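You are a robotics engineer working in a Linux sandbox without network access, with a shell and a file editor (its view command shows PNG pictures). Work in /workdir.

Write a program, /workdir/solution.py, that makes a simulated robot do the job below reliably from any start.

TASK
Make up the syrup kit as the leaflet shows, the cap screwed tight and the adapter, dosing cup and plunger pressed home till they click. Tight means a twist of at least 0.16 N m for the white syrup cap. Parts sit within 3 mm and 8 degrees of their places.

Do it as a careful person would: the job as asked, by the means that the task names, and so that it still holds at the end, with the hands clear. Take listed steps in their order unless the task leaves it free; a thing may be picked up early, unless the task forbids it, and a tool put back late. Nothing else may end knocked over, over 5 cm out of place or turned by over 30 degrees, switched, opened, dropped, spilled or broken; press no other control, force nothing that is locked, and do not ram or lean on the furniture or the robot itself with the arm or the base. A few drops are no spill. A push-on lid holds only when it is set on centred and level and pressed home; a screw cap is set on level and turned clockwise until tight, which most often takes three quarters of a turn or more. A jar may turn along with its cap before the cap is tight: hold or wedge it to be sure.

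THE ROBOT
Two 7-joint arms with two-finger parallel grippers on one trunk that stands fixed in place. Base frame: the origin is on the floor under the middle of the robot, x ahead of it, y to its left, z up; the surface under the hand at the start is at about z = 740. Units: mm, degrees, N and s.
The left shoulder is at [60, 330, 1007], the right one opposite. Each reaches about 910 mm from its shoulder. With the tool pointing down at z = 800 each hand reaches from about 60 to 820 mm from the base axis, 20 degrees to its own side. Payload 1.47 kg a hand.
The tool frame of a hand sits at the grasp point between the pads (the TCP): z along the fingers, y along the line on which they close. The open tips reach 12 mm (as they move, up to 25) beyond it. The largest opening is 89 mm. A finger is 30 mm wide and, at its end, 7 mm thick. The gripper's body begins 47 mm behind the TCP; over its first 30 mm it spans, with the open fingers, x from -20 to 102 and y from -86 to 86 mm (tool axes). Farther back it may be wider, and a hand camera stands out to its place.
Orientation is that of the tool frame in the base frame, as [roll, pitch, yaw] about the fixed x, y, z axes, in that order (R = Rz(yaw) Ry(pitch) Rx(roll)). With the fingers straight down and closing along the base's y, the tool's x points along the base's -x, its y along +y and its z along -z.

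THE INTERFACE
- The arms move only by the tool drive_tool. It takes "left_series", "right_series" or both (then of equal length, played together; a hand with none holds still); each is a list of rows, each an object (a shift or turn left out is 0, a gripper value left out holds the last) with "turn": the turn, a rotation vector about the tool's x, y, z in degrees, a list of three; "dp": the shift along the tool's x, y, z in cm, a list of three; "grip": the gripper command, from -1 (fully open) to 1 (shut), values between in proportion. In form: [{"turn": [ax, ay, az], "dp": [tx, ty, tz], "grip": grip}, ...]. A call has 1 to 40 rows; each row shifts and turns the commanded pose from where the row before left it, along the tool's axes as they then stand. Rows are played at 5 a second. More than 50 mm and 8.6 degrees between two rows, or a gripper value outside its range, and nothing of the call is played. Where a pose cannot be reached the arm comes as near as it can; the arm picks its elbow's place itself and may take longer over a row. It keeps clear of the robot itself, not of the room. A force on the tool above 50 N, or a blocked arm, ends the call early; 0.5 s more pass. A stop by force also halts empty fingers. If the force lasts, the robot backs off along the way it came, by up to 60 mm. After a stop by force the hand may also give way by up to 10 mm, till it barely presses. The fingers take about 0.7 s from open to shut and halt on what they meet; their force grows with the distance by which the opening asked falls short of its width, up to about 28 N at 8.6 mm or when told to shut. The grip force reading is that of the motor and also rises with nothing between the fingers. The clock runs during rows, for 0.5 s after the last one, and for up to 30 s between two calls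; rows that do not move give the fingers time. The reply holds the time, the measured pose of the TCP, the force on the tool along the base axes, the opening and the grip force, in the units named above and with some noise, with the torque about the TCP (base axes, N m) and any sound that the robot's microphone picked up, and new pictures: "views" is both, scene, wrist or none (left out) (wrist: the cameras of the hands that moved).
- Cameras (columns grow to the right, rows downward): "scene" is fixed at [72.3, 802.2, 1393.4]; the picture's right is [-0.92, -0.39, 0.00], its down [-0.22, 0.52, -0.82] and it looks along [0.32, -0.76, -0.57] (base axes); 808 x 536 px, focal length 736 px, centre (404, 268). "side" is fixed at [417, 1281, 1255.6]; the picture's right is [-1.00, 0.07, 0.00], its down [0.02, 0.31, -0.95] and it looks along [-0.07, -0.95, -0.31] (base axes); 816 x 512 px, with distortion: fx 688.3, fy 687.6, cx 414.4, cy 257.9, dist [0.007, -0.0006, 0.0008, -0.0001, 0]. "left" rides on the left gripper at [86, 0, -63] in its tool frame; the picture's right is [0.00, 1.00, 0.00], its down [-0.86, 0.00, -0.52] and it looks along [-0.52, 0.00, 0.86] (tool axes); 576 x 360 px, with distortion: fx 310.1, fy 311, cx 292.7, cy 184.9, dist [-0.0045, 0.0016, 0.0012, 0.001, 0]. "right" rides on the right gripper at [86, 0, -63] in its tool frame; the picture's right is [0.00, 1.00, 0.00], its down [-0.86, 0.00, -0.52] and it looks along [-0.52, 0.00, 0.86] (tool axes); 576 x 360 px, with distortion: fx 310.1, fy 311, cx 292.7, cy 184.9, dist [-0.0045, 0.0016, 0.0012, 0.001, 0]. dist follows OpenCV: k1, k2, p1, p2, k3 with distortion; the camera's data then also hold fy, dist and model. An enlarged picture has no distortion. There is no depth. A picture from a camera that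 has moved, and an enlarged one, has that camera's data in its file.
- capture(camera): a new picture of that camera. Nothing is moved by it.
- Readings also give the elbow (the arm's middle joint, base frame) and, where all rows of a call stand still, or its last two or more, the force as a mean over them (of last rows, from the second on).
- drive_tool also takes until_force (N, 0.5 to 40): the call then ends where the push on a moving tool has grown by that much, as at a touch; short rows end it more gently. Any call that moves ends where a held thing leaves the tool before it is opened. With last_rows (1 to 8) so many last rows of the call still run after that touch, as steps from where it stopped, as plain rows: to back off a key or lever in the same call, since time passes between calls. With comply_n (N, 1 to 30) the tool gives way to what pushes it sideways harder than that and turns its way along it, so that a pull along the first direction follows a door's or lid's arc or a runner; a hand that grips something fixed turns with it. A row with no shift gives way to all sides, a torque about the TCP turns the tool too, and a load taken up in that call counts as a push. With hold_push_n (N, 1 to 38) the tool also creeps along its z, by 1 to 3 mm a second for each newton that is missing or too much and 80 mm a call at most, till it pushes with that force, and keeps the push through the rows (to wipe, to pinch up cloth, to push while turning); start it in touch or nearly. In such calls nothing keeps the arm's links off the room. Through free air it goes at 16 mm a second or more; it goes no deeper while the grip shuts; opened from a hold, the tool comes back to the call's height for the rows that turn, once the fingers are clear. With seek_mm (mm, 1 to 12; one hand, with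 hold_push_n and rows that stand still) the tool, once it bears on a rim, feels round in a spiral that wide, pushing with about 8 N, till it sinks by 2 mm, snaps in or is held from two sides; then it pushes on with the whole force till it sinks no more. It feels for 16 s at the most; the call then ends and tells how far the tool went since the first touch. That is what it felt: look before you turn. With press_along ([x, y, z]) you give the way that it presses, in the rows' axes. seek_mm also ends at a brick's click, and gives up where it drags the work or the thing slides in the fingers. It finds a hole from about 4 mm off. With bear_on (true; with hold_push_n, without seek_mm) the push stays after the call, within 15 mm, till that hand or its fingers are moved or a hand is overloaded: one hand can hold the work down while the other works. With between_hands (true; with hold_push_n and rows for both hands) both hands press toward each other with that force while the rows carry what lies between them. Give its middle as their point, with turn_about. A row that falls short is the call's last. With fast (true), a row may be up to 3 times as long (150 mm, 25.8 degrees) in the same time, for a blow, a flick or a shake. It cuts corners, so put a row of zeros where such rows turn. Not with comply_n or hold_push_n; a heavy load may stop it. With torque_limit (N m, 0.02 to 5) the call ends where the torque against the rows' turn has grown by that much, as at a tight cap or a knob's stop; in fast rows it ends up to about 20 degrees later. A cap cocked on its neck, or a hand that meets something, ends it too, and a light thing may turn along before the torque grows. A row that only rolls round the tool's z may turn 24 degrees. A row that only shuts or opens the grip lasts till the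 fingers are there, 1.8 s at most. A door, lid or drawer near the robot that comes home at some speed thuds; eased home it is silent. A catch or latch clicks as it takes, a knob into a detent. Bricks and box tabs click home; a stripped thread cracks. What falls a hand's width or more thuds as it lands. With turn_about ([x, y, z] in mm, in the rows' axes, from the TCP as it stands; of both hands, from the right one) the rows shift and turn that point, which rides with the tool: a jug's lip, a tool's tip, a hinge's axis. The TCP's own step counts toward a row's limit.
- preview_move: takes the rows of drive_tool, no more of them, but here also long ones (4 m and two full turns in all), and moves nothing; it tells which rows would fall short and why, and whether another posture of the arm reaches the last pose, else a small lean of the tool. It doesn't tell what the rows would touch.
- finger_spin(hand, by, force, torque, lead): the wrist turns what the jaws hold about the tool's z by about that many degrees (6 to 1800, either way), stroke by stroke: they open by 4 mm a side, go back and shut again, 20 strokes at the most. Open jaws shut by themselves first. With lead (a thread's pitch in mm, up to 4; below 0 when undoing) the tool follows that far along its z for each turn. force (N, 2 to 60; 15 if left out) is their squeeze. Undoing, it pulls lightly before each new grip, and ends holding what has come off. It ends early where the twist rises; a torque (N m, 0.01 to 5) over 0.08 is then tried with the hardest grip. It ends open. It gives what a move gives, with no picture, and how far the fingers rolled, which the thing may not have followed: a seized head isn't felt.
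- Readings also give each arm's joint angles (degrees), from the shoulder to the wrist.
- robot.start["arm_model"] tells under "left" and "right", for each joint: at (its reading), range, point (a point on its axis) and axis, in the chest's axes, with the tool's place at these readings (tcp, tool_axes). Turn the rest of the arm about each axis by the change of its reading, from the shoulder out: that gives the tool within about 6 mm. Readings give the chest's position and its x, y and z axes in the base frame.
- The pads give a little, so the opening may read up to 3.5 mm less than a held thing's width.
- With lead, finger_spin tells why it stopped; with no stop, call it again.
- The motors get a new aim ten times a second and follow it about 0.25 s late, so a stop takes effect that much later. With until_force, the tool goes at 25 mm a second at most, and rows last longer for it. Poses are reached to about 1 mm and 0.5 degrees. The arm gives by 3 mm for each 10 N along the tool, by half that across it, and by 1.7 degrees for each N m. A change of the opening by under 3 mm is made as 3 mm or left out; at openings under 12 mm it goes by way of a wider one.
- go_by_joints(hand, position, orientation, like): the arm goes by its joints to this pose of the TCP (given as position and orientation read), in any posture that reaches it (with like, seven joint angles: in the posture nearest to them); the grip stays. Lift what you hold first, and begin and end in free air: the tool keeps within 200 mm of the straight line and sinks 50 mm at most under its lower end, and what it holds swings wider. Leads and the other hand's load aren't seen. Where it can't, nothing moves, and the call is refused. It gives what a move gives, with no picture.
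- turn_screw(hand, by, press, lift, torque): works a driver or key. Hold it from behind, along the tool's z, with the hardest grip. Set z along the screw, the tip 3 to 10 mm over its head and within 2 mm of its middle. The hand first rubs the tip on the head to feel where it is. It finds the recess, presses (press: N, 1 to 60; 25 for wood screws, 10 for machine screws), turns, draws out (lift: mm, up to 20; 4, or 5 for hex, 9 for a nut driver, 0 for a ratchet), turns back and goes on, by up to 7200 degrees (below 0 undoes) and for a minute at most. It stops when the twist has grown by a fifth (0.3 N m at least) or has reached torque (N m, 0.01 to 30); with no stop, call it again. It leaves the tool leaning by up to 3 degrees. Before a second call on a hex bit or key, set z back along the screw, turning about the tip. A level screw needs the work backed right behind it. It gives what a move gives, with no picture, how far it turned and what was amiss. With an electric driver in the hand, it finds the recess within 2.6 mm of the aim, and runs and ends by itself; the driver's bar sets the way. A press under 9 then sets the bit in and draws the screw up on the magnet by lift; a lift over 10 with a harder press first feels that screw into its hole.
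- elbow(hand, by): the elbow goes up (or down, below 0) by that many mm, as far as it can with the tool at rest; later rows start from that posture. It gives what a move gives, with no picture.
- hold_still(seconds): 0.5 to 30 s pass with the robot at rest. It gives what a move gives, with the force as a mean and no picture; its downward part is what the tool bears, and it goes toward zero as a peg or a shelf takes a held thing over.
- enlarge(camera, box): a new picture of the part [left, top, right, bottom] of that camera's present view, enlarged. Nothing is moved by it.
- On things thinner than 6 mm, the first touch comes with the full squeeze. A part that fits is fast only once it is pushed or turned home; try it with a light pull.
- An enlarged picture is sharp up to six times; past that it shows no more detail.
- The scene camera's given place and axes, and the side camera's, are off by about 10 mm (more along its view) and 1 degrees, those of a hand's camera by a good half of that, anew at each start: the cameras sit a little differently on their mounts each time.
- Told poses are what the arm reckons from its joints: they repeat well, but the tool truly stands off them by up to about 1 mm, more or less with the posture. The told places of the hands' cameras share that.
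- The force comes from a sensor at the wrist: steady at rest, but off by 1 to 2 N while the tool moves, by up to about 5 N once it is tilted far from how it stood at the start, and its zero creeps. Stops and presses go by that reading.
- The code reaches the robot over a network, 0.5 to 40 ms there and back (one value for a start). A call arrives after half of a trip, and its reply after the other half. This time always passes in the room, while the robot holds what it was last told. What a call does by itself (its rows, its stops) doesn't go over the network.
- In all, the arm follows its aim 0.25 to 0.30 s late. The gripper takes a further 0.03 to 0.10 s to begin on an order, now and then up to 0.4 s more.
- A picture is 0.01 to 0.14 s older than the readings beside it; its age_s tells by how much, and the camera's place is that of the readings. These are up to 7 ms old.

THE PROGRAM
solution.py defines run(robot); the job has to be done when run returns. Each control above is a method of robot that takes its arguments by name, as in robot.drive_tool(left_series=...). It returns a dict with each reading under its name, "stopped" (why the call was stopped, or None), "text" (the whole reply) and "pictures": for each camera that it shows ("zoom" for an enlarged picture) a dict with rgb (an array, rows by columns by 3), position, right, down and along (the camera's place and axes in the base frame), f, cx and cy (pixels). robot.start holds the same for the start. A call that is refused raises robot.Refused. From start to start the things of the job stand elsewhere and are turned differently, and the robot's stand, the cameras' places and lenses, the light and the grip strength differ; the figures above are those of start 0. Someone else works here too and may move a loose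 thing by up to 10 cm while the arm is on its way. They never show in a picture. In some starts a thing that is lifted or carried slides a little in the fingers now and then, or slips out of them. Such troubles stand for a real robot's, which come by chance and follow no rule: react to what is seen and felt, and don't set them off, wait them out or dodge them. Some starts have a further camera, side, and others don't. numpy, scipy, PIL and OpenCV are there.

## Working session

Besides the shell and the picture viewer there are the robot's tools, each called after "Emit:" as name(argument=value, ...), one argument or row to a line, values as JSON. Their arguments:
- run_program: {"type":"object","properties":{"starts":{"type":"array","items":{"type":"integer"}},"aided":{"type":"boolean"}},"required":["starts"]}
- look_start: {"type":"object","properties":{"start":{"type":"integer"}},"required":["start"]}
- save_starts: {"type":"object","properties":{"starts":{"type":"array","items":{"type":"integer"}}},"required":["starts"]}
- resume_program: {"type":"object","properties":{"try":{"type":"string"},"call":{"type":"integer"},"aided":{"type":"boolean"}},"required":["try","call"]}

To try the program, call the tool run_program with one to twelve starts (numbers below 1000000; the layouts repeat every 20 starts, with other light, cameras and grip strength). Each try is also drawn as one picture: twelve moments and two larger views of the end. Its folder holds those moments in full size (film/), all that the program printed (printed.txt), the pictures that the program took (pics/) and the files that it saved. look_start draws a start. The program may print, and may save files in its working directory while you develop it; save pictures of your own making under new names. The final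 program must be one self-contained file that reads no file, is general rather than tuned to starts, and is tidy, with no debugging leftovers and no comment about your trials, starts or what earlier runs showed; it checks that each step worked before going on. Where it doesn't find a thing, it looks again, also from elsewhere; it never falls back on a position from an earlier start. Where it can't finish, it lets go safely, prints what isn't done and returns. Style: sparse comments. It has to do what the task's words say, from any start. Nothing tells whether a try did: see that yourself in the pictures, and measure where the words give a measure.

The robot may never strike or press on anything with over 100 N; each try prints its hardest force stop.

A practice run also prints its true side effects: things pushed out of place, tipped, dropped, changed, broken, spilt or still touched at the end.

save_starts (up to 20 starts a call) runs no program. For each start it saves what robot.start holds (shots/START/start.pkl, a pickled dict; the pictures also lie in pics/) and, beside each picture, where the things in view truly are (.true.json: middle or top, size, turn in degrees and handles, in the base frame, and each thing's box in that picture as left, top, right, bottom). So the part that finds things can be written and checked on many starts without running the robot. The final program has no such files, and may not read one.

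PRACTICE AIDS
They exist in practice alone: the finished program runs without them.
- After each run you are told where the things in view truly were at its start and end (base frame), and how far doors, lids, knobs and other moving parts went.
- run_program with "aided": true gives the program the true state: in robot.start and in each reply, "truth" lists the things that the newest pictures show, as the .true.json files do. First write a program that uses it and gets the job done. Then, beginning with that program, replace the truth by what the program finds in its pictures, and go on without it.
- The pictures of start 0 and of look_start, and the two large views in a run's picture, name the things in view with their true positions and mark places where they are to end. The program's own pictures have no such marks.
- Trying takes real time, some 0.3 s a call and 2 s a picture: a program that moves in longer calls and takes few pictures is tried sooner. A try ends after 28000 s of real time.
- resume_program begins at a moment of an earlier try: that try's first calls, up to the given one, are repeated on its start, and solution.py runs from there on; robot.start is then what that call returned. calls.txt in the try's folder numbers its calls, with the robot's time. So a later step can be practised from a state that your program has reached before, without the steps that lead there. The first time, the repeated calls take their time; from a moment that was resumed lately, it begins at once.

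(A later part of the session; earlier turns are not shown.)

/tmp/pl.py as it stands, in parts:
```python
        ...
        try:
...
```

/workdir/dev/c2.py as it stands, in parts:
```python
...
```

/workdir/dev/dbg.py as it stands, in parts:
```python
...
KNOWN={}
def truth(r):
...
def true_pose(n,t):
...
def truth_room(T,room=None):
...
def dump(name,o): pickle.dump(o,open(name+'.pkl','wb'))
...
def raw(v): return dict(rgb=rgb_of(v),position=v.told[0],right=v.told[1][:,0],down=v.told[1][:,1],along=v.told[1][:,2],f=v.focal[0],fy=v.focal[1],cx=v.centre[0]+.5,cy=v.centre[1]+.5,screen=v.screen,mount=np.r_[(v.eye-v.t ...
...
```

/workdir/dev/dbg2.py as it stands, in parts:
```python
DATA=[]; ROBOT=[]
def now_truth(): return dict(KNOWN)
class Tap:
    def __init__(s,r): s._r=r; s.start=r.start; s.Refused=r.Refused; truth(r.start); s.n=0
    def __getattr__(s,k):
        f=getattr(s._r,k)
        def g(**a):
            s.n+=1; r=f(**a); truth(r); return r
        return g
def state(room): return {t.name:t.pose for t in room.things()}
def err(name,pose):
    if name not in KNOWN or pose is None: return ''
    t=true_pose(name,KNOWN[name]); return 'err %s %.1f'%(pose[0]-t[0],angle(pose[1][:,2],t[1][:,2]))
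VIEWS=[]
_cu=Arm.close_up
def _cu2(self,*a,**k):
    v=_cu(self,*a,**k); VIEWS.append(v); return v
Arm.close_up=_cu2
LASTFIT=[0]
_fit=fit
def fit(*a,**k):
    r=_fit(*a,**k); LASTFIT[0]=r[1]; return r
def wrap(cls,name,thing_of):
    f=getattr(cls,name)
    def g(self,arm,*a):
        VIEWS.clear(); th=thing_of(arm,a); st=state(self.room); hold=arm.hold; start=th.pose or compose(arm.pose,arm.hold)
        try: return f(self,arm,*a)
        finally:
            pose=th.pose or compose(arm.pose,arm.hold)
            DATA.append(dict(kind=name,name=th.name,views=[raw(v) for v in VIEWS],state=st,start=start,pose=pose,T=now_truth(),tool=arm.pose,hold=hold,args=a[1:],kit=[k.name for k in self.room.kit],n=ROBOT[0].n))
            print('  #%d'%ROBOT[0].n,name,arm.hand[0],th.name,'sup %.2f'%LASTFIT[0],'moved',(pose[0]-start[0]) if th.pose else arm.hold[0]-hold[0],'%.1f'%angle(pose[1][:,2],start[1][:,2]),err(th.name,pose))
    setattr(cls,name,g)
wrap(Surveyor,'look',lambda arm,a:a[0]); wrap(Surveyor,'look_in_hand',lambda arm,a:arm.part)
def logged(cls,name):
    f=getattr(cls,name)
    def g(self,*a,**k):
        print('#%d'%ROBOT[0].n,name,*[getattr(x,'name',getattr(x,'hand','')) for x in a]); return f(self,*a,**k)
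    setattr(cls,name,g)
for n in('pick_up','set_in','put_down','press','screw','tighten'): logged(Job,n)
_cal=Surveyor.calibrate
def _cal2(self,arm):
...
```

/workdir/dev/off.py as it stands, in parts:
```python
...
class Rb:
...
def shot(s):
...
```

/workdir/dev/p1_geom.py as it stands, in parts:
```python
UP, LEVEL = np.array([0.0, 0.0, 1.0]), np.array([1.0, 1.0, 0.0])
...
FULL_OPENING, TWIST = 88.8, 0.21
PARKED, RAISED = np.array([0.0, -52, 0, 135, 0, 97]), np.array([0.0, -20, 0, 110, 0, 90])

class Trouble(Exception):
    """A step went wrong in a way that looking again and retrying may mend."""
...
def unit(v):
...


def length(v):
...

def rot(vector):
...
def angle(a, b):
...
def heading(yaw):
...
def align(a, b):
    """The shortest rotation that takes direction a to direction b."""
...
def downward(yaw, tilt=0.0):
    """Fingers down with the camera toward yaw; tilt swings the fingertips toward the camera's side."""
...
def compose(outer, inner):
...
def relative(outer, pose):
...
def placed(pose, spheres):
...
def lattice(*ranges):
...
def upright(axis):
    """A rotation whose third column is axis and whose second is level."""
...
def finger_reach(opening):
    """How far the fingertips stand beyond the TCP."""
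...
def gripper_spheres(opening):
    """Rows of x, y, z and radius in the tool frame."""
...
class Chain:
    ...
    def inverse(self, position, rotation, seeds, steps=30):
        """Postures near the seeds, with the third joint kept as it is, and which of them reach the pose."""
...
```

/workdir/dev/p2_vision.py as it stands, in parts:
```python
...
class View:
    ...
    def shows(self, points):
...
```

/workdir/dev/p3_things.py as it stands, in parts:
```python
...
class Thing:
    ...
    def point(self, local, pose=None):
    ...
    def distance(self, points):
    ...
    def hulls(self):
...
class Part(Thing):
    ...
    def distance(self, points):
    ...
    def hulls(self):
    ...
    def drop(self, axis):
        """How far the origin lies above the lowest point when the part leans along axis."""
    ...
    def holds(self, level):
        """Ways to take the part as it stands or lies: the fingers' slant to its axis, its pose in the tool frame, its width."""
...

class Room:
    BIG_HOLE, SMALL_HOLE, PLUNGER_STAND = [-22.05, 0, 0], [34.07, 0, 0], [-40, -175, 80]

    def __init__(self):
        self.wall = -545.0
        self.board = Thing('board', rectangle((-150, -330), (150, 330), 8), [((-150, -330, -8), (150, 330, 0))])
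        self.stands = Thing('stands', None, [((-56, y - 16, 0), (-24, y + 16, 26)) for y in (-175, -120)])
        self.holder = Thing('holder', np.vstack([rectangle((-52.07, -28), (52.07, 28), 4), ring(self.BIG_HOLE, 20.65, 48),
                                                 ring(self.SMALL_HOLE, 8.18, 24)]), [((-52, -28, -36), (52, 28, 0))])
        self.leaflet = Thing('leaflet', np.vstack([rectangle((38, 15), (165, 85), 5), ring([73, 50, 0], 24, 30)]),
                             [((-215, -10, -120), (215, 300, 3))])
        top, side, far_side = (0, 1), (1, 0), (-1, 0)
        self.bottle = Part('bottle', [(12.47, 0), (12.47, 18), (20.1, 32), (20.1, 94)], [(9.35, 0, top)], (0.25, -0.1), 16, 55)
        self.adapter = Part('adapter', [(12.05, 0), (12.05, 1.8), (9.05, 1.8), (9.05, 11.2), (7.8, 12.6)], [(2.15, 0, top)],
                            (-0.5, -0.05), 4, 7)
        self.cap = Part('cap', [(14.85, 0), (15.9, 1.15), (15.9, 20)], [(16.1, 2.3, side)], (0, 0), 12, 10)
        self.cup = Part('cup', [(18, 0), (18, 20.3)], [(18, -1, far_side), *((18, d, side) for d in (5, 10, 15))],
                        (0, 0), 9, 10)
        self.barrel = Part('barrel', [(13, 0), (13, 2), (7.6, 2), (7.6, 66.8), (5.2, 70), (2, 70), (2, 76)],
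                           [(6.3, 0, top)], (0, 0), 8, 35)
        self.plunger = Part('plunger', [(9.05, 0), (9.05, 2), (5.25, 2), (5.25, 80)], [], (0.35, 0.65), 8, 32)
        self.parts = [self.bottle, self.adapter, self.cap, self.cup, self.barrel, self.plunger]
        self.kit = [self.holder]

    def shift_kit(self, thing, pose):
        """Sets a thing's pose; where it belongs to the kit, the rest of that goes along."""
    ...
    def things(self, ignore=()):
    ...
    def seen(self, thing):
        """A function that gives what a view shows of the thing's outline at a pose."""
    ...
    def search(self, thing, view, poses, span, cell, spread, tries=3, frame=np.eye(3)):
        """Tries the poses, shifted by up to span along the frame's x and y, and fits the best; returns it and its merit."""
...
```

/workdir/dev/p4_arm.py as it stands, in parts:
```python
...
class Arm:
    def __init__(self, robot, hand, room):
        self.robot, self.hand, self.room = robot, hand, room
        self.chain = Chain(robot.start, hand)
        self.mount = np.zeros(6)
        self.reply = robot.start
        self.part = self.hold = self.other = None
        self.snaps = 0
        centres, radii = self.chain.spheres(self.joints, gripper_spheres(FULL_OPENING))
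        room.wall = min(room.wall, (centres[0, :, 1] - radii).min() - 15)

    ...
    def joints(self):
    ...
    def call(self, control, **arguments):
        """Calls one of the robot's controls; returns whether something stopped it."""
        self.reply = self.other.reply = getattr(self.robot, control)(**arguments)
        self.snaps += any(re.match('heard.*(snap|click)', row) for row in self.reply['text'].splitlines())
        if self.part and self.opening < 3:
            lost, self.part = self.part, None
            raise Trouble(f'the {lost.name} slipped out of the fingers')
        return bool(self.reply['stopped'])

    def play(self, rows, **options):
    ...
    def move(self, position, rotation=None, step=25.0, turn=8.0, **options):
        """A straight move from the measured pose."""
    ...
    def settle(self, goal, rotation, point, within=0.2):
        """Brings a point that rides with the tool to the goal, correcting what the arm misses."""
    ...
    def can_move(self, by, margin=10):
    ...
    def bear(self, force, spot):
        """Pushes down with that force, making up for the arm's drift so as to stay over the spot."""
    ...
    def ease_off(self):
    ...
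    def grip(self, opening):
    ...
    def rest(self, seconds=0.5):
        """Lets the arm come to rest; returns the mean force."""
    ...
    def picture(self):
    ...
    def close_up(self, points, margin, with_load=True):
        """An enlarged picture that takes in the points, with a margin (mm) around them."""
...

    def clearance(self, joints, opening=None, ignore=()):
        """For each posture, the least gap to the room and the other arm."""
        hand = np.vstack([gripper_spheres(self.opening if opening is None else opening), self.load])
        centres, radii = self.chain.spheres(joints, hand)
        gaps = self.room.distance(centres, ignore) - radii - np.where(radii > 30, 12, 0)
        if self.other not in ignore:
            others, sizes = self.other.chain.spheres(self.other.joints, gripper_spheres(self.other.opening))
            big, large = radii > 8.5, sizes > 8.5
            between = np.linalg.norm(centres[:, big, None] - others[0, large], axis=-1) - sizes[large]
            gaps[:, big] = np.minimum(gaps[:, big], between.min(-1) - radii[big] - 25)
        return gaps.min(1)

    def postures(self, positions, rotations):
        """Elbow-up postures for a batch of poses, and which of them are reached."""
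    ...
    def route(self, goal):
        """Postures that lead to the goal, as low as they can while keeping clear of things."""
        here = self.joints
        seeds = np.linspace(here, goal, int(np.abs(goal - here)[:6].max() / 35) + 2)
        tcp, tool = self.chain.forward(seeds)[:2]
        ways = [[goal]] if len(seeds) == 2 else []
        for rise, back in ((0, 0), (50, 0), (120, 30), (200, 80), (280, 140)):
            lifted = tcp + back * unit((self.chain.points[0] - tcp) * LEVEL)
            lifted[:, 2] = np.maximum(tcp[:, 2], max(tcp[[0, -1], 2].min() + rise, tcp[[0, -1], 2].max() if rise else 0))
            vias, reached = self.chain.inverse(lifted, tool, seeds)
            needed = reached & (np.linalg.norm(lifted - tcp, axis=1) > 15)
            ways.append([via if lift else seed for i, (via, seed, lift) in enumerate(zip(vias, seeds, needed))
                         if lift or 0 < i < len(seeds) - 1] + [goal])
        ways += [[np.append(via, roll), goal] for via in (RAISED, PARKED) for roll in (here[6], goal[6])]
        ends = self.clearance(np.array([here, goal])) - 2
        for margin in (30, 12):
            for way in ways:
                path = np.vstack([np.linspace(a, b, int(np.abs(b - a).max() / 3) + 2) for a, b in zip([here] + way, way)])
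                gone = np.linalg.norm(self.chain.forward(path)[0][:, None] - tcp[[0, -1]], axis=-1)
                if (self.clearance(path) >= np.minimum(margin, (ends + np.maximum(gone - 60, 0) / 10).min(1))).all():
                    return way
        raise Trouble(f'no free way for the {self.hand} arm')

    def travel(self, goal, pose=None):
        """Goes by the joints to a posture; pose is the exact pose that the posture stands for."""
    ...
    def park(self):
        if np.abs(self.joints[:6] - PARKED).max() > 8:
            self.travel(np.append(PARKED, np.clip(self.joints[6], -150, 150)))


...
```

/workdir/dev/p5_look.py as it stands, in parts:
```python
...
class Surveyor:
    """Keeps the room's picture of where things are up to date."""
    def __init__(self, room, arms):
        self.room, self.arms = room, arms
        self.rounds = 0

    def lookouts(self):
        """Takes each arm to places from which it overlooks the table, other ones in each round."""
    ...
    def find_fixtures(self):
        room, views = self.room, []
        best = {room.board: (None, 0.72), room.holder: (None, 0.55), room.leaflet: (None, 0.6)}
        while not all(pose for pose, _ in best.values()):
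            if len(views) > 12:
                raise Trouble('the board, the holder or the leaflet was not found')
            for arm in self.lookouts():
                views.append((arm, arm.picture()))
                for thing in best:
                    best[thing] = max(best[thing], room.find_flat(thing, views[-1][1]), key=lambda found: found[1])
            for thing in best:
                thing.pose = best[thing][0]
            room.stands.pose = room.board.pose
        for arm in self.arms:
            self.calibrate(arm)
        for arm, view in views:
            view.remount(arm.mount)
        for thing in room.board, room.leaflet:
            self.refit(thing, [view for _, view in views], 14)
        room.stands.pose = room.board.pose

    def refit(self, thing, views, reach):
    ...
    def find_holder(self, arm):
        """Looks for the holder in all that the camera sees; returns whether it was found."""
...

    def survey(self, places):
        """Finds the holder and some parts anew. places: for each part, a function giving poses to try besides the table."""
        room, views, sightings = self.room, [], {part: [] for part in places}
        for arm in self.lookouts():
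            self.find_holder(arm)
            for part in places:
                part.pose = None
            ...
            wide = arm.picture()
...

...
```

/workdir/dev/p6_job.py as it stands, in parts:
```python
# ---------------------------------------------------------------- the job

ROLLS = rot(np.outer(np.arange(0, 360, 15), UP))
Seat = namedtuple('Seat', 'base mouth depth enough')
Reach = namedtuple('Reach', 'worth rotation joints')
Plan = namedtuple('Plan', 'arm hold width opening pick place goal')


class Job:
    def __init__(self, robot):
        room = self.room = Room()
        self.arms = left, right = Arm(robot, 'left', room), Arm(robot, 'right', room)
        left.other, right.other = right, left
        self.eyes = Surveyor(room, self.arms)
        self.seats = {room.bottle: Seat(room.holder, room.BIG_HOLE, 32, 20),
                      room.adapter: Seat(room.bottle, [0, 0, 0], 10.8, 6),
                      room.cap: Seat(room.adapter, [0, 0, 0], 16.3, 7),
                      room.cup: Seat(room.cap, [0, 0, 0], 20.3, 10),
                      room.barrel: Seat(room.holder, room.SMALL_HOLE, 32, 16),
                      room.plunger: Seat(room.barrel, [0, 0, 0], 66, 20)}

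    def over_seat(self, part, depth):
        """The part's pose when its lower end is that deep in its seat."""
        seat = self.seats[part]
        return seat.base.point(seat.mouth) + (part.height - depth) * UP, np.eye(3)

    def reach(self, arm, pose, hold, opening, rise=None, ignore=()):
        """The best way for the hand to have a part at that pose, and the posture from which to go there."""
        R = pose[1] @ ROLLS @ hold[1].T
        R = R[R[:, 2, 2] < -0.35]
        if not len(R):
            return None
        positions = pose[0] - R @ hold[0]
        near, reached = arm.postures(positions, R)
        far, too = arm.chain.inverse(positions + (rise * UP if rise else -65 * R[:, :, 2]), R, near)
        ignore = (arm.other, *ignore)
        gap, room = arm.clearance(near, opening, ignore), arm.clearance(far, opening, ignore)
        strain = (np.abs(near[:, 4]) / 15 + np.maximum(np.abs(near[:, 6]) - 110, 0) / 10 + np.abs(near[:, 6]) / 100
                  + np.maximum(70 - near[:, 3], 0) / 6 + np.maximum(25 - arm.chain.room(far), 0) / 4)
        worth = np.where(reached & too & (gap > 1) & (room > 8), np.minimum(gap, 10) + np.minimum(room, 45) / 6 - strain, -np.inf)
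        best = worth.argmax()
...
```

View /workdir/view/a.png

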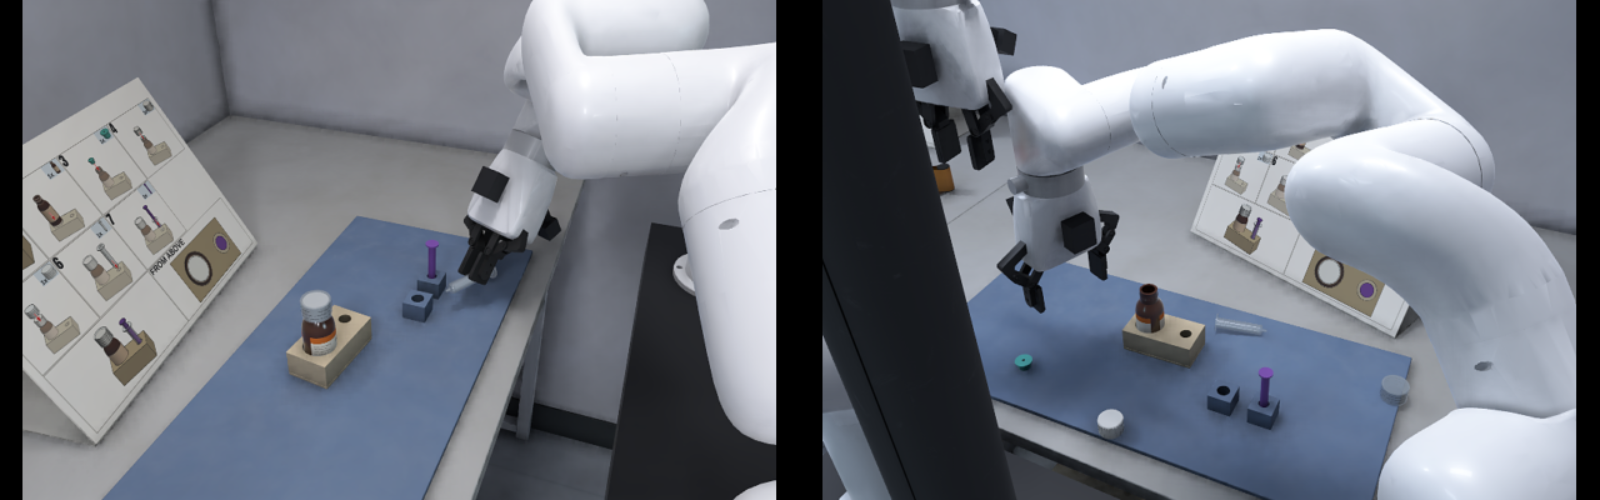

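```bash
cd /workdir; python3 - <<'E'
p='dev/p0_head.py'; s=open(p).read()
s=s.replace("PARKED, RAISED = np.array([0.0, -52, 0, 135, 0, 97]), np.array([0.0, -20, 0, 110, 0, 90])","PARKED, RAISED = np.array([0.0, -52, 0, 135, 0, 97, 90]), np.array([0.0, -20, 0, 110, 0, 90, 90])")
open(p,'w').write(s)

p='dev/p3_things.py'; s=open(p).read()
s=s.replace('''class Room:
''','''Seat = namedtuple('Seat', 'base mouth depth enough')


class Room:
''')
s=s.replace('''        self.kit = [self.holder]
''','''        self.seats = {self.bottle: Seat(self.holder, self.BIG_HOLE, 32, 20),
                      self.adapter: Seat(self.bottle, [0, 0, 0], 10.8, 6),
                      self.cap: Seat(self.adapter, [0, 0, 0], 16.3, 7),
                      self.cup: Seat(self.cap, [0, 0, 0], 20.3, 10),
                      self.barrel: Seat(self.holder, self.SMALL_HOLE, 32, 16),
                      self.plunger: Seat(self.barrel, [0, 0, 0], 66, 20)}
        self.kit, self.clicks = [self.holder], 0

    def over_seat(self, part, depth):
        """The part's pose when its lower end is that deep in its seat."""
        seat = self.seats[part]
        return seat.base.point(seat.mouth) + (part.height - depth) * UP, np.eye(3)
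''')
open(p,'w').write(s)

p='dev/p4_arm.py'; s=open(p).read()
s=s.replace("        self.snaps = 0\n","")
s=s.replace("self.snaps += any(","self.room.clicks += any(")
s=s.replace("        if self.part and self.opening < 3:","        if self.part and (self.opening < 3 or 'left the tool' in (self.reply['stopped'] or '')):")
s=s.replace('''    def clearance(self, joints, opening=None, ignore=()):
        """For each posture, the least gap to the room and the other arm."""''','''    def clearance(self, joints, opening=None, ignore=(), other=None):
        """For each posture, the least gap to the room and to the other arm, as it stands or in the posture given."""''')
s=s.replace('''        if self.other not in ignore:
            others, sizes = self.other.chain.spheres(self.other.joints, gripper_spheres(self.other.opening))
            big, large = radii > 8.5, sizes > 8.5
            between = np.linalg.norm(centres[:, big, None] - others[0, large], axis=-1) - sizes[large]
            gaps[:, big] = np.minimum(gaps[:, big], between.min(-1) - radii[big] - 25)
''','''        others, sizes = self.other.chain.spheres(self.other.joints if other is None else other, gripper_spheres(FULL_OPENING))
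        big, large = radii > 8.5, sizes > 7.5
        between = np.linalg.norm(centres[:, big, None] - others[0, large], axis=-1) - sizes[large]
        gaps[:, big] = np.minimum(gaps[:, big], between.min(-1) - radii[big] - 35)
''')
s=s.replace("np.append(via, roll), goal]","np.append(via[:6], roll), goal]")
s=s.replace('''        if np.abs(self.joints[:6] - PARKED).max() > 8:
            self.travel(np.append(PARKED, np.clip(self.joints[6], -150, 150)))
''','''        if np.abs(self.joints - PARKED).max() > 8:
            self.travel(PARKED)
''')
open(p,'w').write(s)

p='dev/p5_look.py'; s=open(p).read()
i=s.index("    def survey(")
s=s[:i]+'''    def survey(self, parts):
        raise NotImplementedError

    def look(self, arm, thing, tilt):
        """Measures a thing near the hand, from two places where there is room. tilt: how far it may lean unexpectedly."""
        room, views = self.room, []
        points = np.vstack(thing.hulls())
        points = points[points[:, 2] > points[:, 2].max() - 35]
        aside = -50 * unit(arm.pose[1][:, 0] * LEVEL)
        if not arm.can_move(aside):
            aside = 45 * UP
        for shift in [None, aside, -aside] if arm.can_move(aside) else [None]:
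            if shift is not None:
                arm.shift(shift)
            if len(views) < 2:
                arm.rest()
                views.append(arm.close_up(points, 12))
        spread = [5, 5, 2, tilt, tilt, 3 if thing is room.holder else 0]
        found = [room.search(thing, view, [thing.pose], 12, 0.5, spread) for view in views]
        fits = [fit(room.seen(thing), pose, views, spread, 1.2) for pose, _ in found if pose]
        pose, support = max(fits, key=lambda result: result[1], default=(None, 0))
        if support < 0.45:
            raise Trouble(f'the {thing.name} is not where it was')
        room.shift_kit(thing, pose)
        return support

    def look_in_hand(self, arm, part):
        """Measures how the part sits between the fingers, in which it may have slid or swung."""
        arm.rest()
        view = arm.close_up(part.point(part.rims[:, 0], compose(arm.pose, arm.hold)), 7, with_load=False)
        for swings, span, spread in ([0], 2, [1, 0.5, 1, 2, 3, 2]), (range(-24, 25, 4), 10, [4, 1, 6, 3, 5, 3]):
            poses = [compose(arm.pose, compose((15 * UP, rot([0, swing, 0])), (arm.hold[0] - 15 * UP, arm.hold[1])))
                     for swing in swings]
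            pose, merit = self.room.search(part, view, poses, span, 0.4, spread, 4, arm.pose[1])
            if merit > 0.6:
                break
        if merit < 0.4:
            raise Trouble(f'the {part.name} is not between the fingers as it should be')
        arm.hold = relative(arm.pose, pose)
        return merit


'''
open(p,'w').write(s)

open('dev/p6_job.py','w').write('''# ---------------------------------------------------------------- the job

ROLLS = rot(np.outer(np.arange(0, 360, 15), UP))
Reach = namedtuple('Reach', 'worth rotation joints')
Plan = namedtuple('Plan', 'arm hold width opening pick place goal')


class Job:
    def __init__(self, robot):
        room = self.room = Room()
        self.arms = left, right = Arm(robot, 'left', room), Arm(robot, 'right', room)
        left.other, right.other = right, left
        self.eyes = Surveyor(room, self.arms)
        self.to_do = list(room.parts)

    def reach(self, arm, pose, hold, opening, rise=None, ignore=()):
        """The best way for the hand to have a part at that pose, and the posture from which to go there."""
        R = pose[1] @ ROLLS @ hold[1].T
        R = R[R[:, 2, 2] < -0.35]
        if not len(R):
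            return None
        positions = pose[0] - R @ hold[0]
        near, reached = arm.postures(positions, R)
        far, too = arm.chain.inverse(positions + (rise * UP if rise else -65 * R[:, :, 2]), R, near)
        gap, room = (arm.clearance(joints, opening, ignore, PARKED) for joints in (near, far))
        crossing = np.maximum(-arm.chain.side * (positions - 200 * R[:, :, 2])[:, 1], 0)
        strain = (np.abs(near[:, 4]) / 15 + np.maximum(np.abs(near[:, 6]) - 110, 0) / 10 + np.abs(near[:, 6]) / 100
                  + np.maximum(70 - near[:, 3], 0) / 6 + np.maximum(25 - arm.chain.room(far), 0) / 4 + crossing / 70)
        worth = np.where(reached & too & (gap > 1) & (room > 8), np.minimum(gap, 10) + np.minimum(room, 45) / 6 - strain, -np.inf)
        best = worth.argmax()
        return Reach(worth[best], R[best], far[best]) if np.isfinite(worth[best]) else None

    def picks(self, part, steepest):
        """The possible ways to pick a part up with the fingers slanting no more than that to its axis, the best first."""
        picks = []
        for slant, hold, width in part.holds(self.room.level):
            for arm in self.arms if slant <= steepest else ():
                for spare in 14, 6:
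                    pick = self.reach(arm, part.pose, hold, width + spare, ignore=[part])
                    if pick:
                        pick = pick._replace(worth=pick.worth + spare / 3 - slant / 15)
                        picks.append(Plan(arm, hold, width, width + spare, pick, None, None))
                        break
        return sorted(picks, key=lambda plan: -plan.pick.worth)[:10]

    def complete(self, picks, part, goal):
        """The best of the picks with which the part can be brought to the goal."""
        plans = [plan._replace(place=self.reach(plan.arm, goal, plan.hold, plan.width + 10, 70, [part])) for plan in picks]
        return max((plan for plan in plans if plan.place), key=lambda plan: plan.pick.worth + plan.place.worth, default=None)

    def free_places(self, part):
        """Poses in which the part can be put down on the board: standing before lying, and near the holder."""
        room = self.room
        spots = room.board.point(lattice(np.arange(-100, 61, 40), np.arange(-270, 271, 45), [0]))
        gaps = np.min([thing.distance(spots + 10 * UP) for thing in room.things([room.board, part])], 0)
        spots = spots[np.argsort(np.linalg.norm(spots - room.holder.pose[0], axis=1) - 6 * np.minimum(gaps, 90))[:5]]
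        standing = [] if part in (room.barrel, room.plunger) else [UP]
        for axis in standing + [unit(heading(yaw) + 0.09 * UP) for yaw in (180, 120, 240, 75, 285)]:
            for spot in spots:
                yield spot + axis * LEVEL * part.height / 2 + (part.drop(axis) + 8) * UP, upright(axis)

    def choose(self, part):
        """A plan that takes the part to its seat or, where that can't be done in one go, to a better place."""
        picks = self.picks(part, 68 if part.height > 50 else 0)
        plan = self.complete(picks, part, self.room.over_seat(part, self.room.seats[part].enough))
        if plan and plan.pick.worth > 3:
            return plan
        picks = self.picks(part, 180)
        for goal in self.free_places(part):
            detour = self.complete(picks, part, goal)
            if detour and (not plan or detour.pick.worth > plan.pick.worth + 3):
                return detour._replace(goal=goal)
            if detour:
                break
        if not plan:
            raise Trouble(f'there is no way to take the {part.name}')
        return plan

    def pick_up(self, part):
        for _ in range(3):
            plan, before = self.choose(part), part.pose
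            arm = plan.arm
            arm.other.park()
            arm.travel(plan.pick.joints)
            arm.grip(plan.opening)
            self.eyes.look(arm, part, 6)
            if length(part.pose[0] - before[0]) < 5 and angle(part.pose[1][:, 2], before[1][:, 2]) < 8:
                break
        axis = part.pose[1][:, 2] if angle(part.pose[1][:, 2], UP) > 4 else UP
        R = align(plan.pick.rotation @ plan.hold[1][:, 2], axis) @ plan.pick.rotation
        arm.settle(part.pose[0] - 24 * R[:, 2], R, plan.hold[0], 0.5)
        goal = part.pose[0] - R @ plan.hold[0]
        if arm.move(goal, R, step=5, until_force=5) and length(arm.pose[0] - goal) > 2.5:
            raise Trouble(f'the fingers met something beside the {part.name}')
        arm.hold = relative(arm.pose, (part.pose[0], upright(axis)))
        self.eyes.look_in_hand(arm, part)
        if length(arm.hold[0] - plan.hold[0]) > 4:
            raise Trouble(f'the {part.name} has moved')
        if not -4.5 < arm.grip(0) - plan.width < 1.5:
            raise Trouble(f'the fingers did not shut on the {part.name}')
        arm.part, arm.hold, part.pose = part, (arm.hold[0] * [1, 0, 1], arm.hold[1]), None
        arm.shift(30 * UP, step=6)
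        return plan

    def lift(self, arm):
        """Lifts the part in the hand above everything else."""
        tallest = max(np.vstack(thing.hulls())[:, 2].max() for thing in self.room.things([self.room.leaflet]))
        spheres = placed(arm.pose, arm.load)
        rise = tallest + 15 - (spheres[:, 2] - spheres[:, 3]).min()
        for share in 1, 0.5:
            if rise > 5 and arm.can_move(share * rise * UP):
                arm.shift(share * rise * UP, step=15)
                break

    def carry(self, arm, goal, above):
        """Takes the part in the hand to that far above the goal."""
        way = self.reach(arm, goal, arm.hold, arm.opening + 10, above)
        if not way:
            raise Trouble(f'there is no way to bring the {arm.part.name} to its place')
        self.lift(arm)
        arm.travel(way.joints)

    def let_go(self, arm, opening=None):
        arm.part = None
        arm.grip(opening or arm.opening + 12)
        arm.shift(-30 * arm.pose[1][:, 2], step=8)
        for by in -35 * arm.pose[1][:, 2], 35 * UP:
            if arm.can_move(by):
                arm.shift(by)
                break

    def put_down(self, arm, goal):
        part = arm.part
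        self.carry(arm, goal, 45)
        arm.settle(goal[0] + 4 * UP, align(arm.pose[1] @ arm.hold[1][:, 2], goal[1][:, 2]) @ arm.pose[1], arm.hold[0], 1)
        arm.shift(-22 * UP, step=3, until_force=3)
        part.pose = compose(arm.pose, arm.hold)
        self.let_go(arm)

    def set_in(self, arm, part):
        """Lowers the part in the hand into its seat."""
        room, seat = self.room, self.room.seats[part]
        self.carry(arm, room.over_seat(part, seat.enough), seat.enough + (30 if part is room.bottle else 50))
        self.eyes.look(arm, seat.base, 0.1 if seat.base is room.holder else 1)
        self.eyes.look_in_hand(arm, part)
        mouth, end = seat.base.point(seat.mouth), part.point(-part.height * UP, arm.hold)
        R = align(arm.pose[1] @ arm.hold[1][:, 2], UP) @ arm.pose[1]

        def depth():
            return (mouth - arm.pose[0] - arm.pose[1] @ end)[2]

        arm.settle(mouth + 3 * UP, R, end)
        touched = arm.shift((depth() - min(seat.depth + 4, 45)) * UP, step=2, until_force=3)
        if depth() < seat.enough:
            arm.play([{}] * 3, hold_push_n=8, seek_mm=3.5, press_along=(-UP @ arm.pose[1]).tolist())
        if depth() < seat.enough or not touched and part is not room.plunger:
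            raise Trouble(f'the {part.name} did not go into its place')

    def install(self, part):
        room = self.room
        for _ in range(4):
            plan = self.pick_up(part)
            arm = plan.arm
            if not plan.goal:
                break
            self.lift(arm)
            self.eyes.look_in_hand(arm, part)
            self.put_down(arm, plan.goal)
            self.eyes.look(arm, part, 6)
        else:
            raise Trouble(f'the {part.name} could not be brought into a good position')
        for last in False, False, True:
            try:
                self.set_in(arm, part)
                break
            except Trouble:
                if last or not arm.part:
                    raise
                self.lift(arm)
                self.eyes.find_holder(arm)
        pose, arm.part = compose(arm.pose, arm.hold), None
        if part is room.cap:
            self.screw(arm, 6)
        self.let_go(arm)
        home = room.over_seat(part, room.seats[part].depth)
        part.pose = pose if part is room.plunger else (home[0] + UP, home[1])
        self.eyes.look(arm, part, 3)
        room.kit.append(part)

    def hover(self, part, hold, opening):
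        """Brings a hand over a part of the kit; returns the arm."""
        ways = [(arm, self.reach(arm, (part.pose[0], np.eye(3)), hold, opening, ignore=[part])) for arm in self.arms]
        ways = [(arm, way) for arm, way in ways if way]
        if not ways:
            raise Trouble(f'there is no way to reach the {part.name}')
        arm, way = max(ways, key=lambda pair: pair[1].worth + 5 * (length(pair[0].pose[0] - part.pose[0]) < 150))
        arm.other.park()
        arm.travel(way.joints)
        arm.grip(opening)
        return arm

    def press(self, part):
        """Presses a part with the shut fingertips till it clicks."""
        room, tips = self.room, finger_reach(0) * UP
        arm = self.hover(part, (tips + UP, downward(0)), 0)
        self.eyes.look(arm, part, 2)
        home = room.over_seat(part, room.seats[part].depth)[0]
        arm.settle(part.pose[0] + 4 * UP, align(arm.pose[1][:, 2], -UP) @ arm.pose[1], tips, 0.5)
        if arm.move(arm.pose[0] * LEVEL + (home + tips - 4) * UP, step=2, until_force=4):
            spot = arm.pose[0]
            for force in 6, 12, 18, 24, 30, 36:
                if not room.clicks:
                    arm.bear(force, spot)
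        arm.ease_off()
        arm.shift(65 * UP)
        if not room.clicks:
            raise Trouble(f'the {part.name} did not click')
        part.pose = part.pose[0] * LEVEL + home * UP, part.pose[1]

    def screw(self, arm, push):
        """One clockwise stroke with the cap in the fingers; returns its angle if the twist ended it, else None."""
        spot, before = arm.pose[0], arm.joints[6]
        for force in np.arange(6, push + 1, 6):
            arm.bear(force, spot)
        rows = int(min(160 + arm.chain.side * arm.joints[6], 320) / 8)
        stopped = arm.play([{'turn': [0, 0, 8]}] * max(rows, 1), hold_push_n=push, torque_limit=TWIST, bear_on=True,
                           turn_about=arm.hold[0].tolist())
        tight = stopped and 'torque' in arm.reply['stopped']
        arm.ease_off()
        return abs(arm.joints[6] - before) if tight else None

    def tighten(self, cap):
        """Turns the cap stroke by stroke; pushing down on it keeps the bottle from turning along."""
        _, hold, width = next(cap.holds(self.room.level))
        arm, turned = self.hover(cap, hold, width + 14), None
        for push in 24, 24, 24, 30, 30, 30:
            arm.travel(np.append(arm.joints[:6], arm.chain.side * 160))
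            self.eyes.look(arm, cap, 1)
            R = align(arm.pose[1][:, 2], -UP) @ arm.pose[1]
            arm.settle(cap.pose[0] + 16 * UP, R, hold[0], 0.3)
            arm.move(cap.pose[0] - R @ hold[0], R, step=5, until_force=5)
            if abs(arm.grip(0) - width + 1) > 2.5:
                raise Trouble('the fingers did not shut on the cap')
            arm.hold = hold
            turned = self.screw(arm, push)
            self.let_go(arm, width + 14)
            if turned is not None and turned < 45:
                return
        raise Trouble('the cap did not come tight')

    def free_hands(self):
        """Puts down whatever is held, and takes the hands out of the way."""
        for arm in self.arms:
            if arm.part:
                self.lift(arm)
                self.eyes.find_holder(arm)
                goals = (goal for goal in self.free_places(arm.part) if self.reach(arm, goal, arm.hold, arm.opening + 10, 45))
                self.put_down(arm, next(goals, compose(arm.pose, arm.hold)))
            elif arm.pose[0][2] < 930:
                self.let_go(arm)
        for arm in sorted(self.arms, key=lambda arm: -abs(arm.pose[0][1])):
            arm.park()

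    def work(self):
        """Does the steps that are left, beginning with a fresh look at everything."""
        room = self.room
        self.free_hands()
        if not self.eyes.ready:
            self.eyes.find_fixtures()
        self.eyes.survey(self.to_do)
        while self.to_do:
            part = self.to_do[0]
            if part not in room.kit:
                room.clicks = 0
                self.install(part)
            if part is room.cap:
                self.tighten(part)
            elif part in (room.adapter, room.cup, room.plunger):
                self.press(part)
            self.to_do.pop(0)


def run(robot):
    job = Job(robot)
    for step, tries in (job.work, 10), (job.free_hands, 3):
        for _ in range(tries):
            try:
                step()
                break
            except (Trouble, robot.Refused) as trouble:
                print('Setback:', trouble)
    print('Not done: ' + ', '.join(part.name for part in job.to_do) if job.to_do else 'The kit is made up.')
''')
p='dev/p5_look.py'; s=open(p).read()
s=s.replace("self.rounds = 0\n","self.ready, self.rounds = False, 0\n",1)
s=s.replace('''            self.refit(thing, [view for _, view in views], 14)
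        room.stands.pose = room.board.pose
''','''            self.refit(thing, [view for _, view in views], 14)
        room.stands.pose, self.ready = room.board.pose, True
''')
open(p,'w').write(s)

open('dev/dbg2.py','w').write('''DATA=[]; ROBOT=[]
def now_truth(): return dict(KNOWN)
class Tap:
    def __init__(s,r): s._r=r; s.start=r.start; s.Refused=r.Refused; truth(r.start); s.n=0
    def __getattr__(s,k):
        f=getattr(s._r,k)
        def g(**a):
            try: r=f(**a)
            except s.Refused as e: print('    refused',k,str(e)[:120]); raise
            s.n+=1; truth(r); return r
        return g
def state(room): return {t.name:t.pose for t in room.things()}
def err(name,pose):
    if name not in KNOWN or pose is None: return ''
    t=true_pose(name,KNOWN[name]); return 'err %s %.1f'%(pose[0]-t[0],angle(pose[1][:,2],t[1][:,2]))
VIEWS=[]
_cu=Arm.close_up
def _cu2(self,*a,**k):
    v=_cu(self,*a,**k); VIEWS.append(v); return v
Arm.close_up=_cu2
def wrap(cls,name):
    f=getattr(cls,name)
    def g(self,arm,th,*a):
        VIEWS.clear(); st=state(self.room); hold=arm.hold; inh=name!='look'; start=compose(arm.pose,arm.hold) if inh else th.pose; sup=0
        try:
            sup=f(self,arm,th,*a); return sup
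        finally:
            pose=compose(arm.pose,arm.hold) if inh else th.pose
            DATA.append(dict(kind=name,name=th.name,views=[raw(v) for v in VIEWS],state=st,start=start,pose=pose,T=now_truth(),tool=arm.pose,hold=hold,args=a,kit=[k.name for k in self.room.kit],n=ROBOT[0].n,sup=sup))
            print('  #%d'%ROBOT[0].n,name,arm.hand[0],th.name,'sup %.2f'%sup,'moved',arm.hold[0]-hold[0] if inh else pose[0]-start[0],'%.1f'%angle(pose[1][:,2],start[1][:,2]),err(th.name,pose))
    setattr(cls,name,g)
wrap(Surveyor,'look'); wrap(Surveyor,'look_in_hand')
def logged(cls,name):
    f=getattr(cls,name)
    def g(self,*a,**k):
        print('#%d'%ROBOT[0].n,name,*[getattr(x,'name',getattr(x,'hand','')) for x in a]); r=f(self,*a,**k)
        if name in('screw','find_holder'): print('   ->',r,err('holder',self.room.holder.pose))
        return r
    setattr(cls,name,g)
for n in('pick_up','set_in','put_down','press','screw','tighten','free_hands'): logged(Job,n)
logged(Surveyor,'find_holder')
_cal=Surveyor.calibrate
def _cal2(self,arm):
    _cal(self,arm); print('mount',arm.mount,err('holder',self.room.holder.pose))
Surveyor.calibrate=_cal2
import sys,io,traceback
_run=run; JOB=[]; _ji=Job.__init__
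def _ji2(self,r): _ji(self,r); JOB.append(self)
Job.__init__=_ji2
def run(robot):
    robot=Tap(robot); ROBOT.append(robot); out=sys.stdout; sys.stdout=buf=io.StringIO()
    try: _run(robot)
    except Exception: print('CRASH',traceback.format_exc()[-900:])
    finally:
        sys.stdout=out; dump('data',DATA); open('log.txt','w').write(buf.getvalue()); t=buf.getvalue()
        print(*[l for l in t.splitlines() if l.startswith(('Setback','Not done','The kit','SURVEY'))],t[t.index('CRASH'):] if 'CRASH' in t else '',sep='\\n')
''')
open('dev/c2.py','w').write('''def aided_survey(self,parts):
    room=self.room
    for arm in self.lookouts():
        self.find_holder(arm)
        wide=arm.picture(); spots=room.spots(wide,[t for t in room.things([room.board]) if t not in parts])[:12]
        z=[raw(arm.close_up(s,65)) for s in spots]
        pl=room.board.point(room.PLUNGER_STAND); h=room.holder.pose[0]+40*UP
        DATA.append(dict(kind='survey',round=self.rounds,parts=[p.name for p in parts],hand=arm.hand,wide=raw(wide),spots=spots,zooms=z,stand=raw(arm.close_up(pl,50)) if wide.shows(pl) else None,kitview=raw(arm.close_up(h,80)),state=state(room),kit=[k.name for k in room.kit],T=now_truth()))
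    for p in parts:
        p.pose=true_pose(p.name,KNOWN[p.name])
        if p in room.kit: room.kit.remove(p)
        s=room.seats[p]
        if s.base in room.kit and length((p.pose[0]-s.base.point(s.mouth))*LEVEL)<4: room.kit.append(p)
Surveyor.survey=aided_survey
''')
E
dev/mk.sh dev/dbg.py dev/dbg2.py dev/c2.py; sed -i 's/job.over_seat(p,job.seats\[p\].depth)/room.over_seat(p,room.seats[p].depth)/' /tmp/pl.py; OMP_NUM_THREADS=1 python3 /tmp/pl.py
```

```text
Traceback (most recent call last):
  File "/tmp/pl.py", line 7, in <module>
    pl=job.choose(p); o.append('%s %s%.0f/%.0f%s'%(p.name[:3],pl.arm.hand[0],pl.pick.worth,pl.place.worth,'R' if pl.goal else '')+(' b%.0f o%.0f'%(rotvec(pl.hold[1]@downward(0).T)[1],pl.opening) if p.name=='barrel' or pl.goal else ''))
  File "/workdir/dev/p6_job.py", line 64, in choose
    picks = self.picks(part, 68 if part.height > 50 else 0)
  File "/workdir/dev/p6_job.py", line 39, in picks
    pick = self.reach(arm, part.pose, hold, width + spare, ignore=[part])
  File "/workdir/dev/p6_job.py", line 25, in reach
    gap, room = (arm.clearance(joints, opening, ignore, PARKED) for joints in (near, far))
    ^^^^^^^^^
  File "/workdir/dev/p6_job.py", line 25, in <genexpr>
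    gap, room = (arm.clearance(joints, opening, ignore, PARKED) for joints in (near, far))
                 ~~~~~~~~~~~~~^^^^^^^^^^^^^^^^^^^^^^^^^^^^^^^^^
  File "/workdir/dev/p4_arm.py", line 131, in clearance
    others, sizes = self.other.chain.spheres(self.other.joints if other is None else other, gripper_spheres(FULL_OPENING))
                    ~~~~~~~~~~~~~~~~~~~~~~~~^^^^^^^^^^^^^^^^^^^^^^^^^^^^^^^^^^^^^^^^^^^^^^^^^^^^^^^^^^^^^^^^^^^^^^^^^^^^^^
  File "/workdir/dev/p1_geom.py", line 181, in spheres
    tcp, tool, p, a = self.forward(joints)
                      ~~~~~~~~~~~~^^^^^^^^
  File "/workdir/dev/p1_geom.py", line 149, in forward
    turn = np.radians(np.atleast_2d(joints) - self.rest)[:, :, None, None]
                      ~~~~~~~~~~~~~~~~~~~~~~^~~~~~~~~~~
ValueError: operands could not be broadcast together with shapes (1,6) (7,) 
```

```bash
cd /workdir; grep -n "PARKED, RAISED" dev/*.py; sed -i 's/^PARKED, RAISED = .*/PARKED, RAISED = np.array([0.0, -52, 0, 135, 0, 97, 90]), np.array([0.0, -20, 0, 110, 0, 90, 90])/' dev/p1_geom.py; dev/mk.sh dev/dbg.py dev/dbg2.py dev/c2.py;  OMP_NUM_THREADS=1 python3 /tmp/pl.py;  cat > /tmp/park.py <<'E'
exec(open('/workdir/dev/off.py').read())
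for s in range(20):
    st,T=shot(s); job=Job(Rb(st)); o=[]
    for a in sorted(job.arms,key=lambda a:-abs(a.pose[0][1])):
        g=PARKED
        try:
            w=a.route(g); path=np.vstack([np.linspace(p,q,20) for p,q in zip([a.joints]+w,w)])
            tr=truth_room(T); r0=a.room; tr.wall=r0.wall; a.room=tr; c=a.clearance(path); a.room=r0
            o.append('%s ok%d %.0f/%.0f z%.0f'%(a.hand[0],len(w),c.min(),c[0],a.pose[0][2]))
        except Trouble: o.append(a.hand[0]+' NONE')
        st=dict(a.reply); st[a.hand+'_joint angles']=g; a.reply=a.other.reply=st
    print(s,*o,end=' | ')
E
python3 /tmp/park.py
```

```text
dev/p1_geom.py:4:PARKED, RAISED = np.array([0.0, -52, 0, 135, 0, 97]), np.array([0.0, -20, 0, 110, 0, 90])
0 | bot l22/17 | ada l21/14 | cap l21/17 | cup r18/15 | bar r7/16 b-50 o29 | plu r22/17 | t4.5
1 | bot r22/17 | ada r20/14 | cap r21/17 | cup r22/16 | bar r-0/13R b71 o21 | plu r22/17 | t9.3
2 | bot r22/17 | ada l21/11 | cap r21/17 | cup r22/16 | bar r8/15 b-50 o29 | plu r22/17 | t6.2
3 | bot l22/17 | ada l21/14 | cap l21/17 | cup r22/16 | bar l4/2R b-118 o29 | plu r22/17 | t9.3
4 | bot l22/17 | ada r21/14 | cap l21/17 | cup r22/16 | bar r8/15 b-50 o29 | plu r22/17 | t6.1
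5 | bot r22/17 | ada l16/14 | cap l21/17 | cup l22/16 | bar r4/15 b-50 o29 | plu r22/17 | t4.8
6 | bot r22/17 | ada r21/14 | cap r21/17 | cup r22/16 | bar r7/14 b44 o29 | plu r22/17 | t4.3
7 | bot l21/17 | ada l19/17R b17 o38 | cap l18/17 | cup l20/16 | bar l9/13 b63 o29 | plu l22/17 | t5.9
8 | bot l22/17 | ada l21/14 | cap l21/17 | cup l21/16 | bar r10/17 b-51 o29 | plu l21/17 | t4.9
9 | bot l22/17 | ada l21/14 | cap r21/17 | cup r22/16 | bar l4/13R b-63 o29 | plu r22/17 | t10.1
10 | bot r21/17 | ada r20/14 | cap r20/17 | cup r22/16 | bar r7/15 b40 o29 | plu r22/17 | t4.8
11 | bot l22/16 | ada r21/14 | cap l16/16R b-17 o46 | cup r22/16 | bar l4/4 b-63 o29 | plu r22/17 | t7.9
12 | bot l22/17 | ada l21/14 | cap l21/17 | cup l21/16 | bar l7/14 b40 o21 | plu r22/17 | t4.4
13 | bot l22/17 | ada l21/14 | cap l21/17 | cup r22/16 | bar l15/8 b-50 o29 | plu r22/17 | t5.7
14 | bot l22/17 | ada l21/14 | cap l21/17 | cup l19/16 | bar l7/17R b85 o29 | plu l21/17 | t9.8
15 | bot l22/17 | ada l20/14 | cap r21/17 | cup l22/16 | bar r15/14 b40 o29 | plu r22/17 | t4.6
16 | bot l22/17 | ada l21/14 | cap l21/17 | cup l22/16 | bar r4/9 b63 o29 | plu r22/17 | t4.4
17 | bot r22/17 | ada r21/14 | cap l21/16 | cup r22/16 | bar r3/10 b63 o29 | plu r22/17 | t5.4
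18 | bot l22/17 | ada l12/17R b34 o38 | cap l21/17 | cup l22/16 | bar l10/16 b50 o29 | plu l22/17 | t7.3
19 | bot l22/17 | ada l20/14 | cap l19/17 | cup l22/16 | bar r8/14 b-50 o29 | plu r22/17 | t4.5
0 l ok2 55/55 z1044 r ok2 55/55 z1052 | 1 r ok3 3/3 z1085 l ok2 55/55 z1104 | 2 r ok2 15/15 z1104 l ok2 55/55 z1018 | 3 r ok5 3/3 z1110 l ok2 55/55 z1082 | 4 r ok2 3/3 z1107 l ok2 55/55 z1013 | 5 r ok2 3/3 z1091 l ok2 55/55 z1056 | 6 r ok2 3/3 z1029 l ok2 55/55 z1099 | 7 l ok3 55/55 z1087 r ok2 55/55 z1049 | 8 l ok3 55/55 z1098 r ok2 55/55 z1039 | 9 r ok5 3/3 z1109 l ok2 55/55 z1095 | 10 r ok2 55/55 z1066 l ok2 55/55 z1044 | 11 l ok2 55/55 z1063 r ok2 3/3 z1091 | 12 l ok3 55/55 z1014 r ok4 31/32 z1090 | 13 l ok2 55/55 z1109 r ok2 45/55 z1015 | 14 l ok2 55/55 z1089 r ok2 45/55 z1017 | 15 l ok2 55/55 z1057 r ok4 3/3 z1095 | 16 r ok2 3/3 z1039 l ok2 55/55 z1072 | 17 r ok2 3/3 z1009 l ok2 55/55 z1031 | 18 l ok2 55/55 z1029 r ok2 38/55 z1031 | 19 l ok2 55/55 z1109 r ok2 32/55 z1066 | 
```

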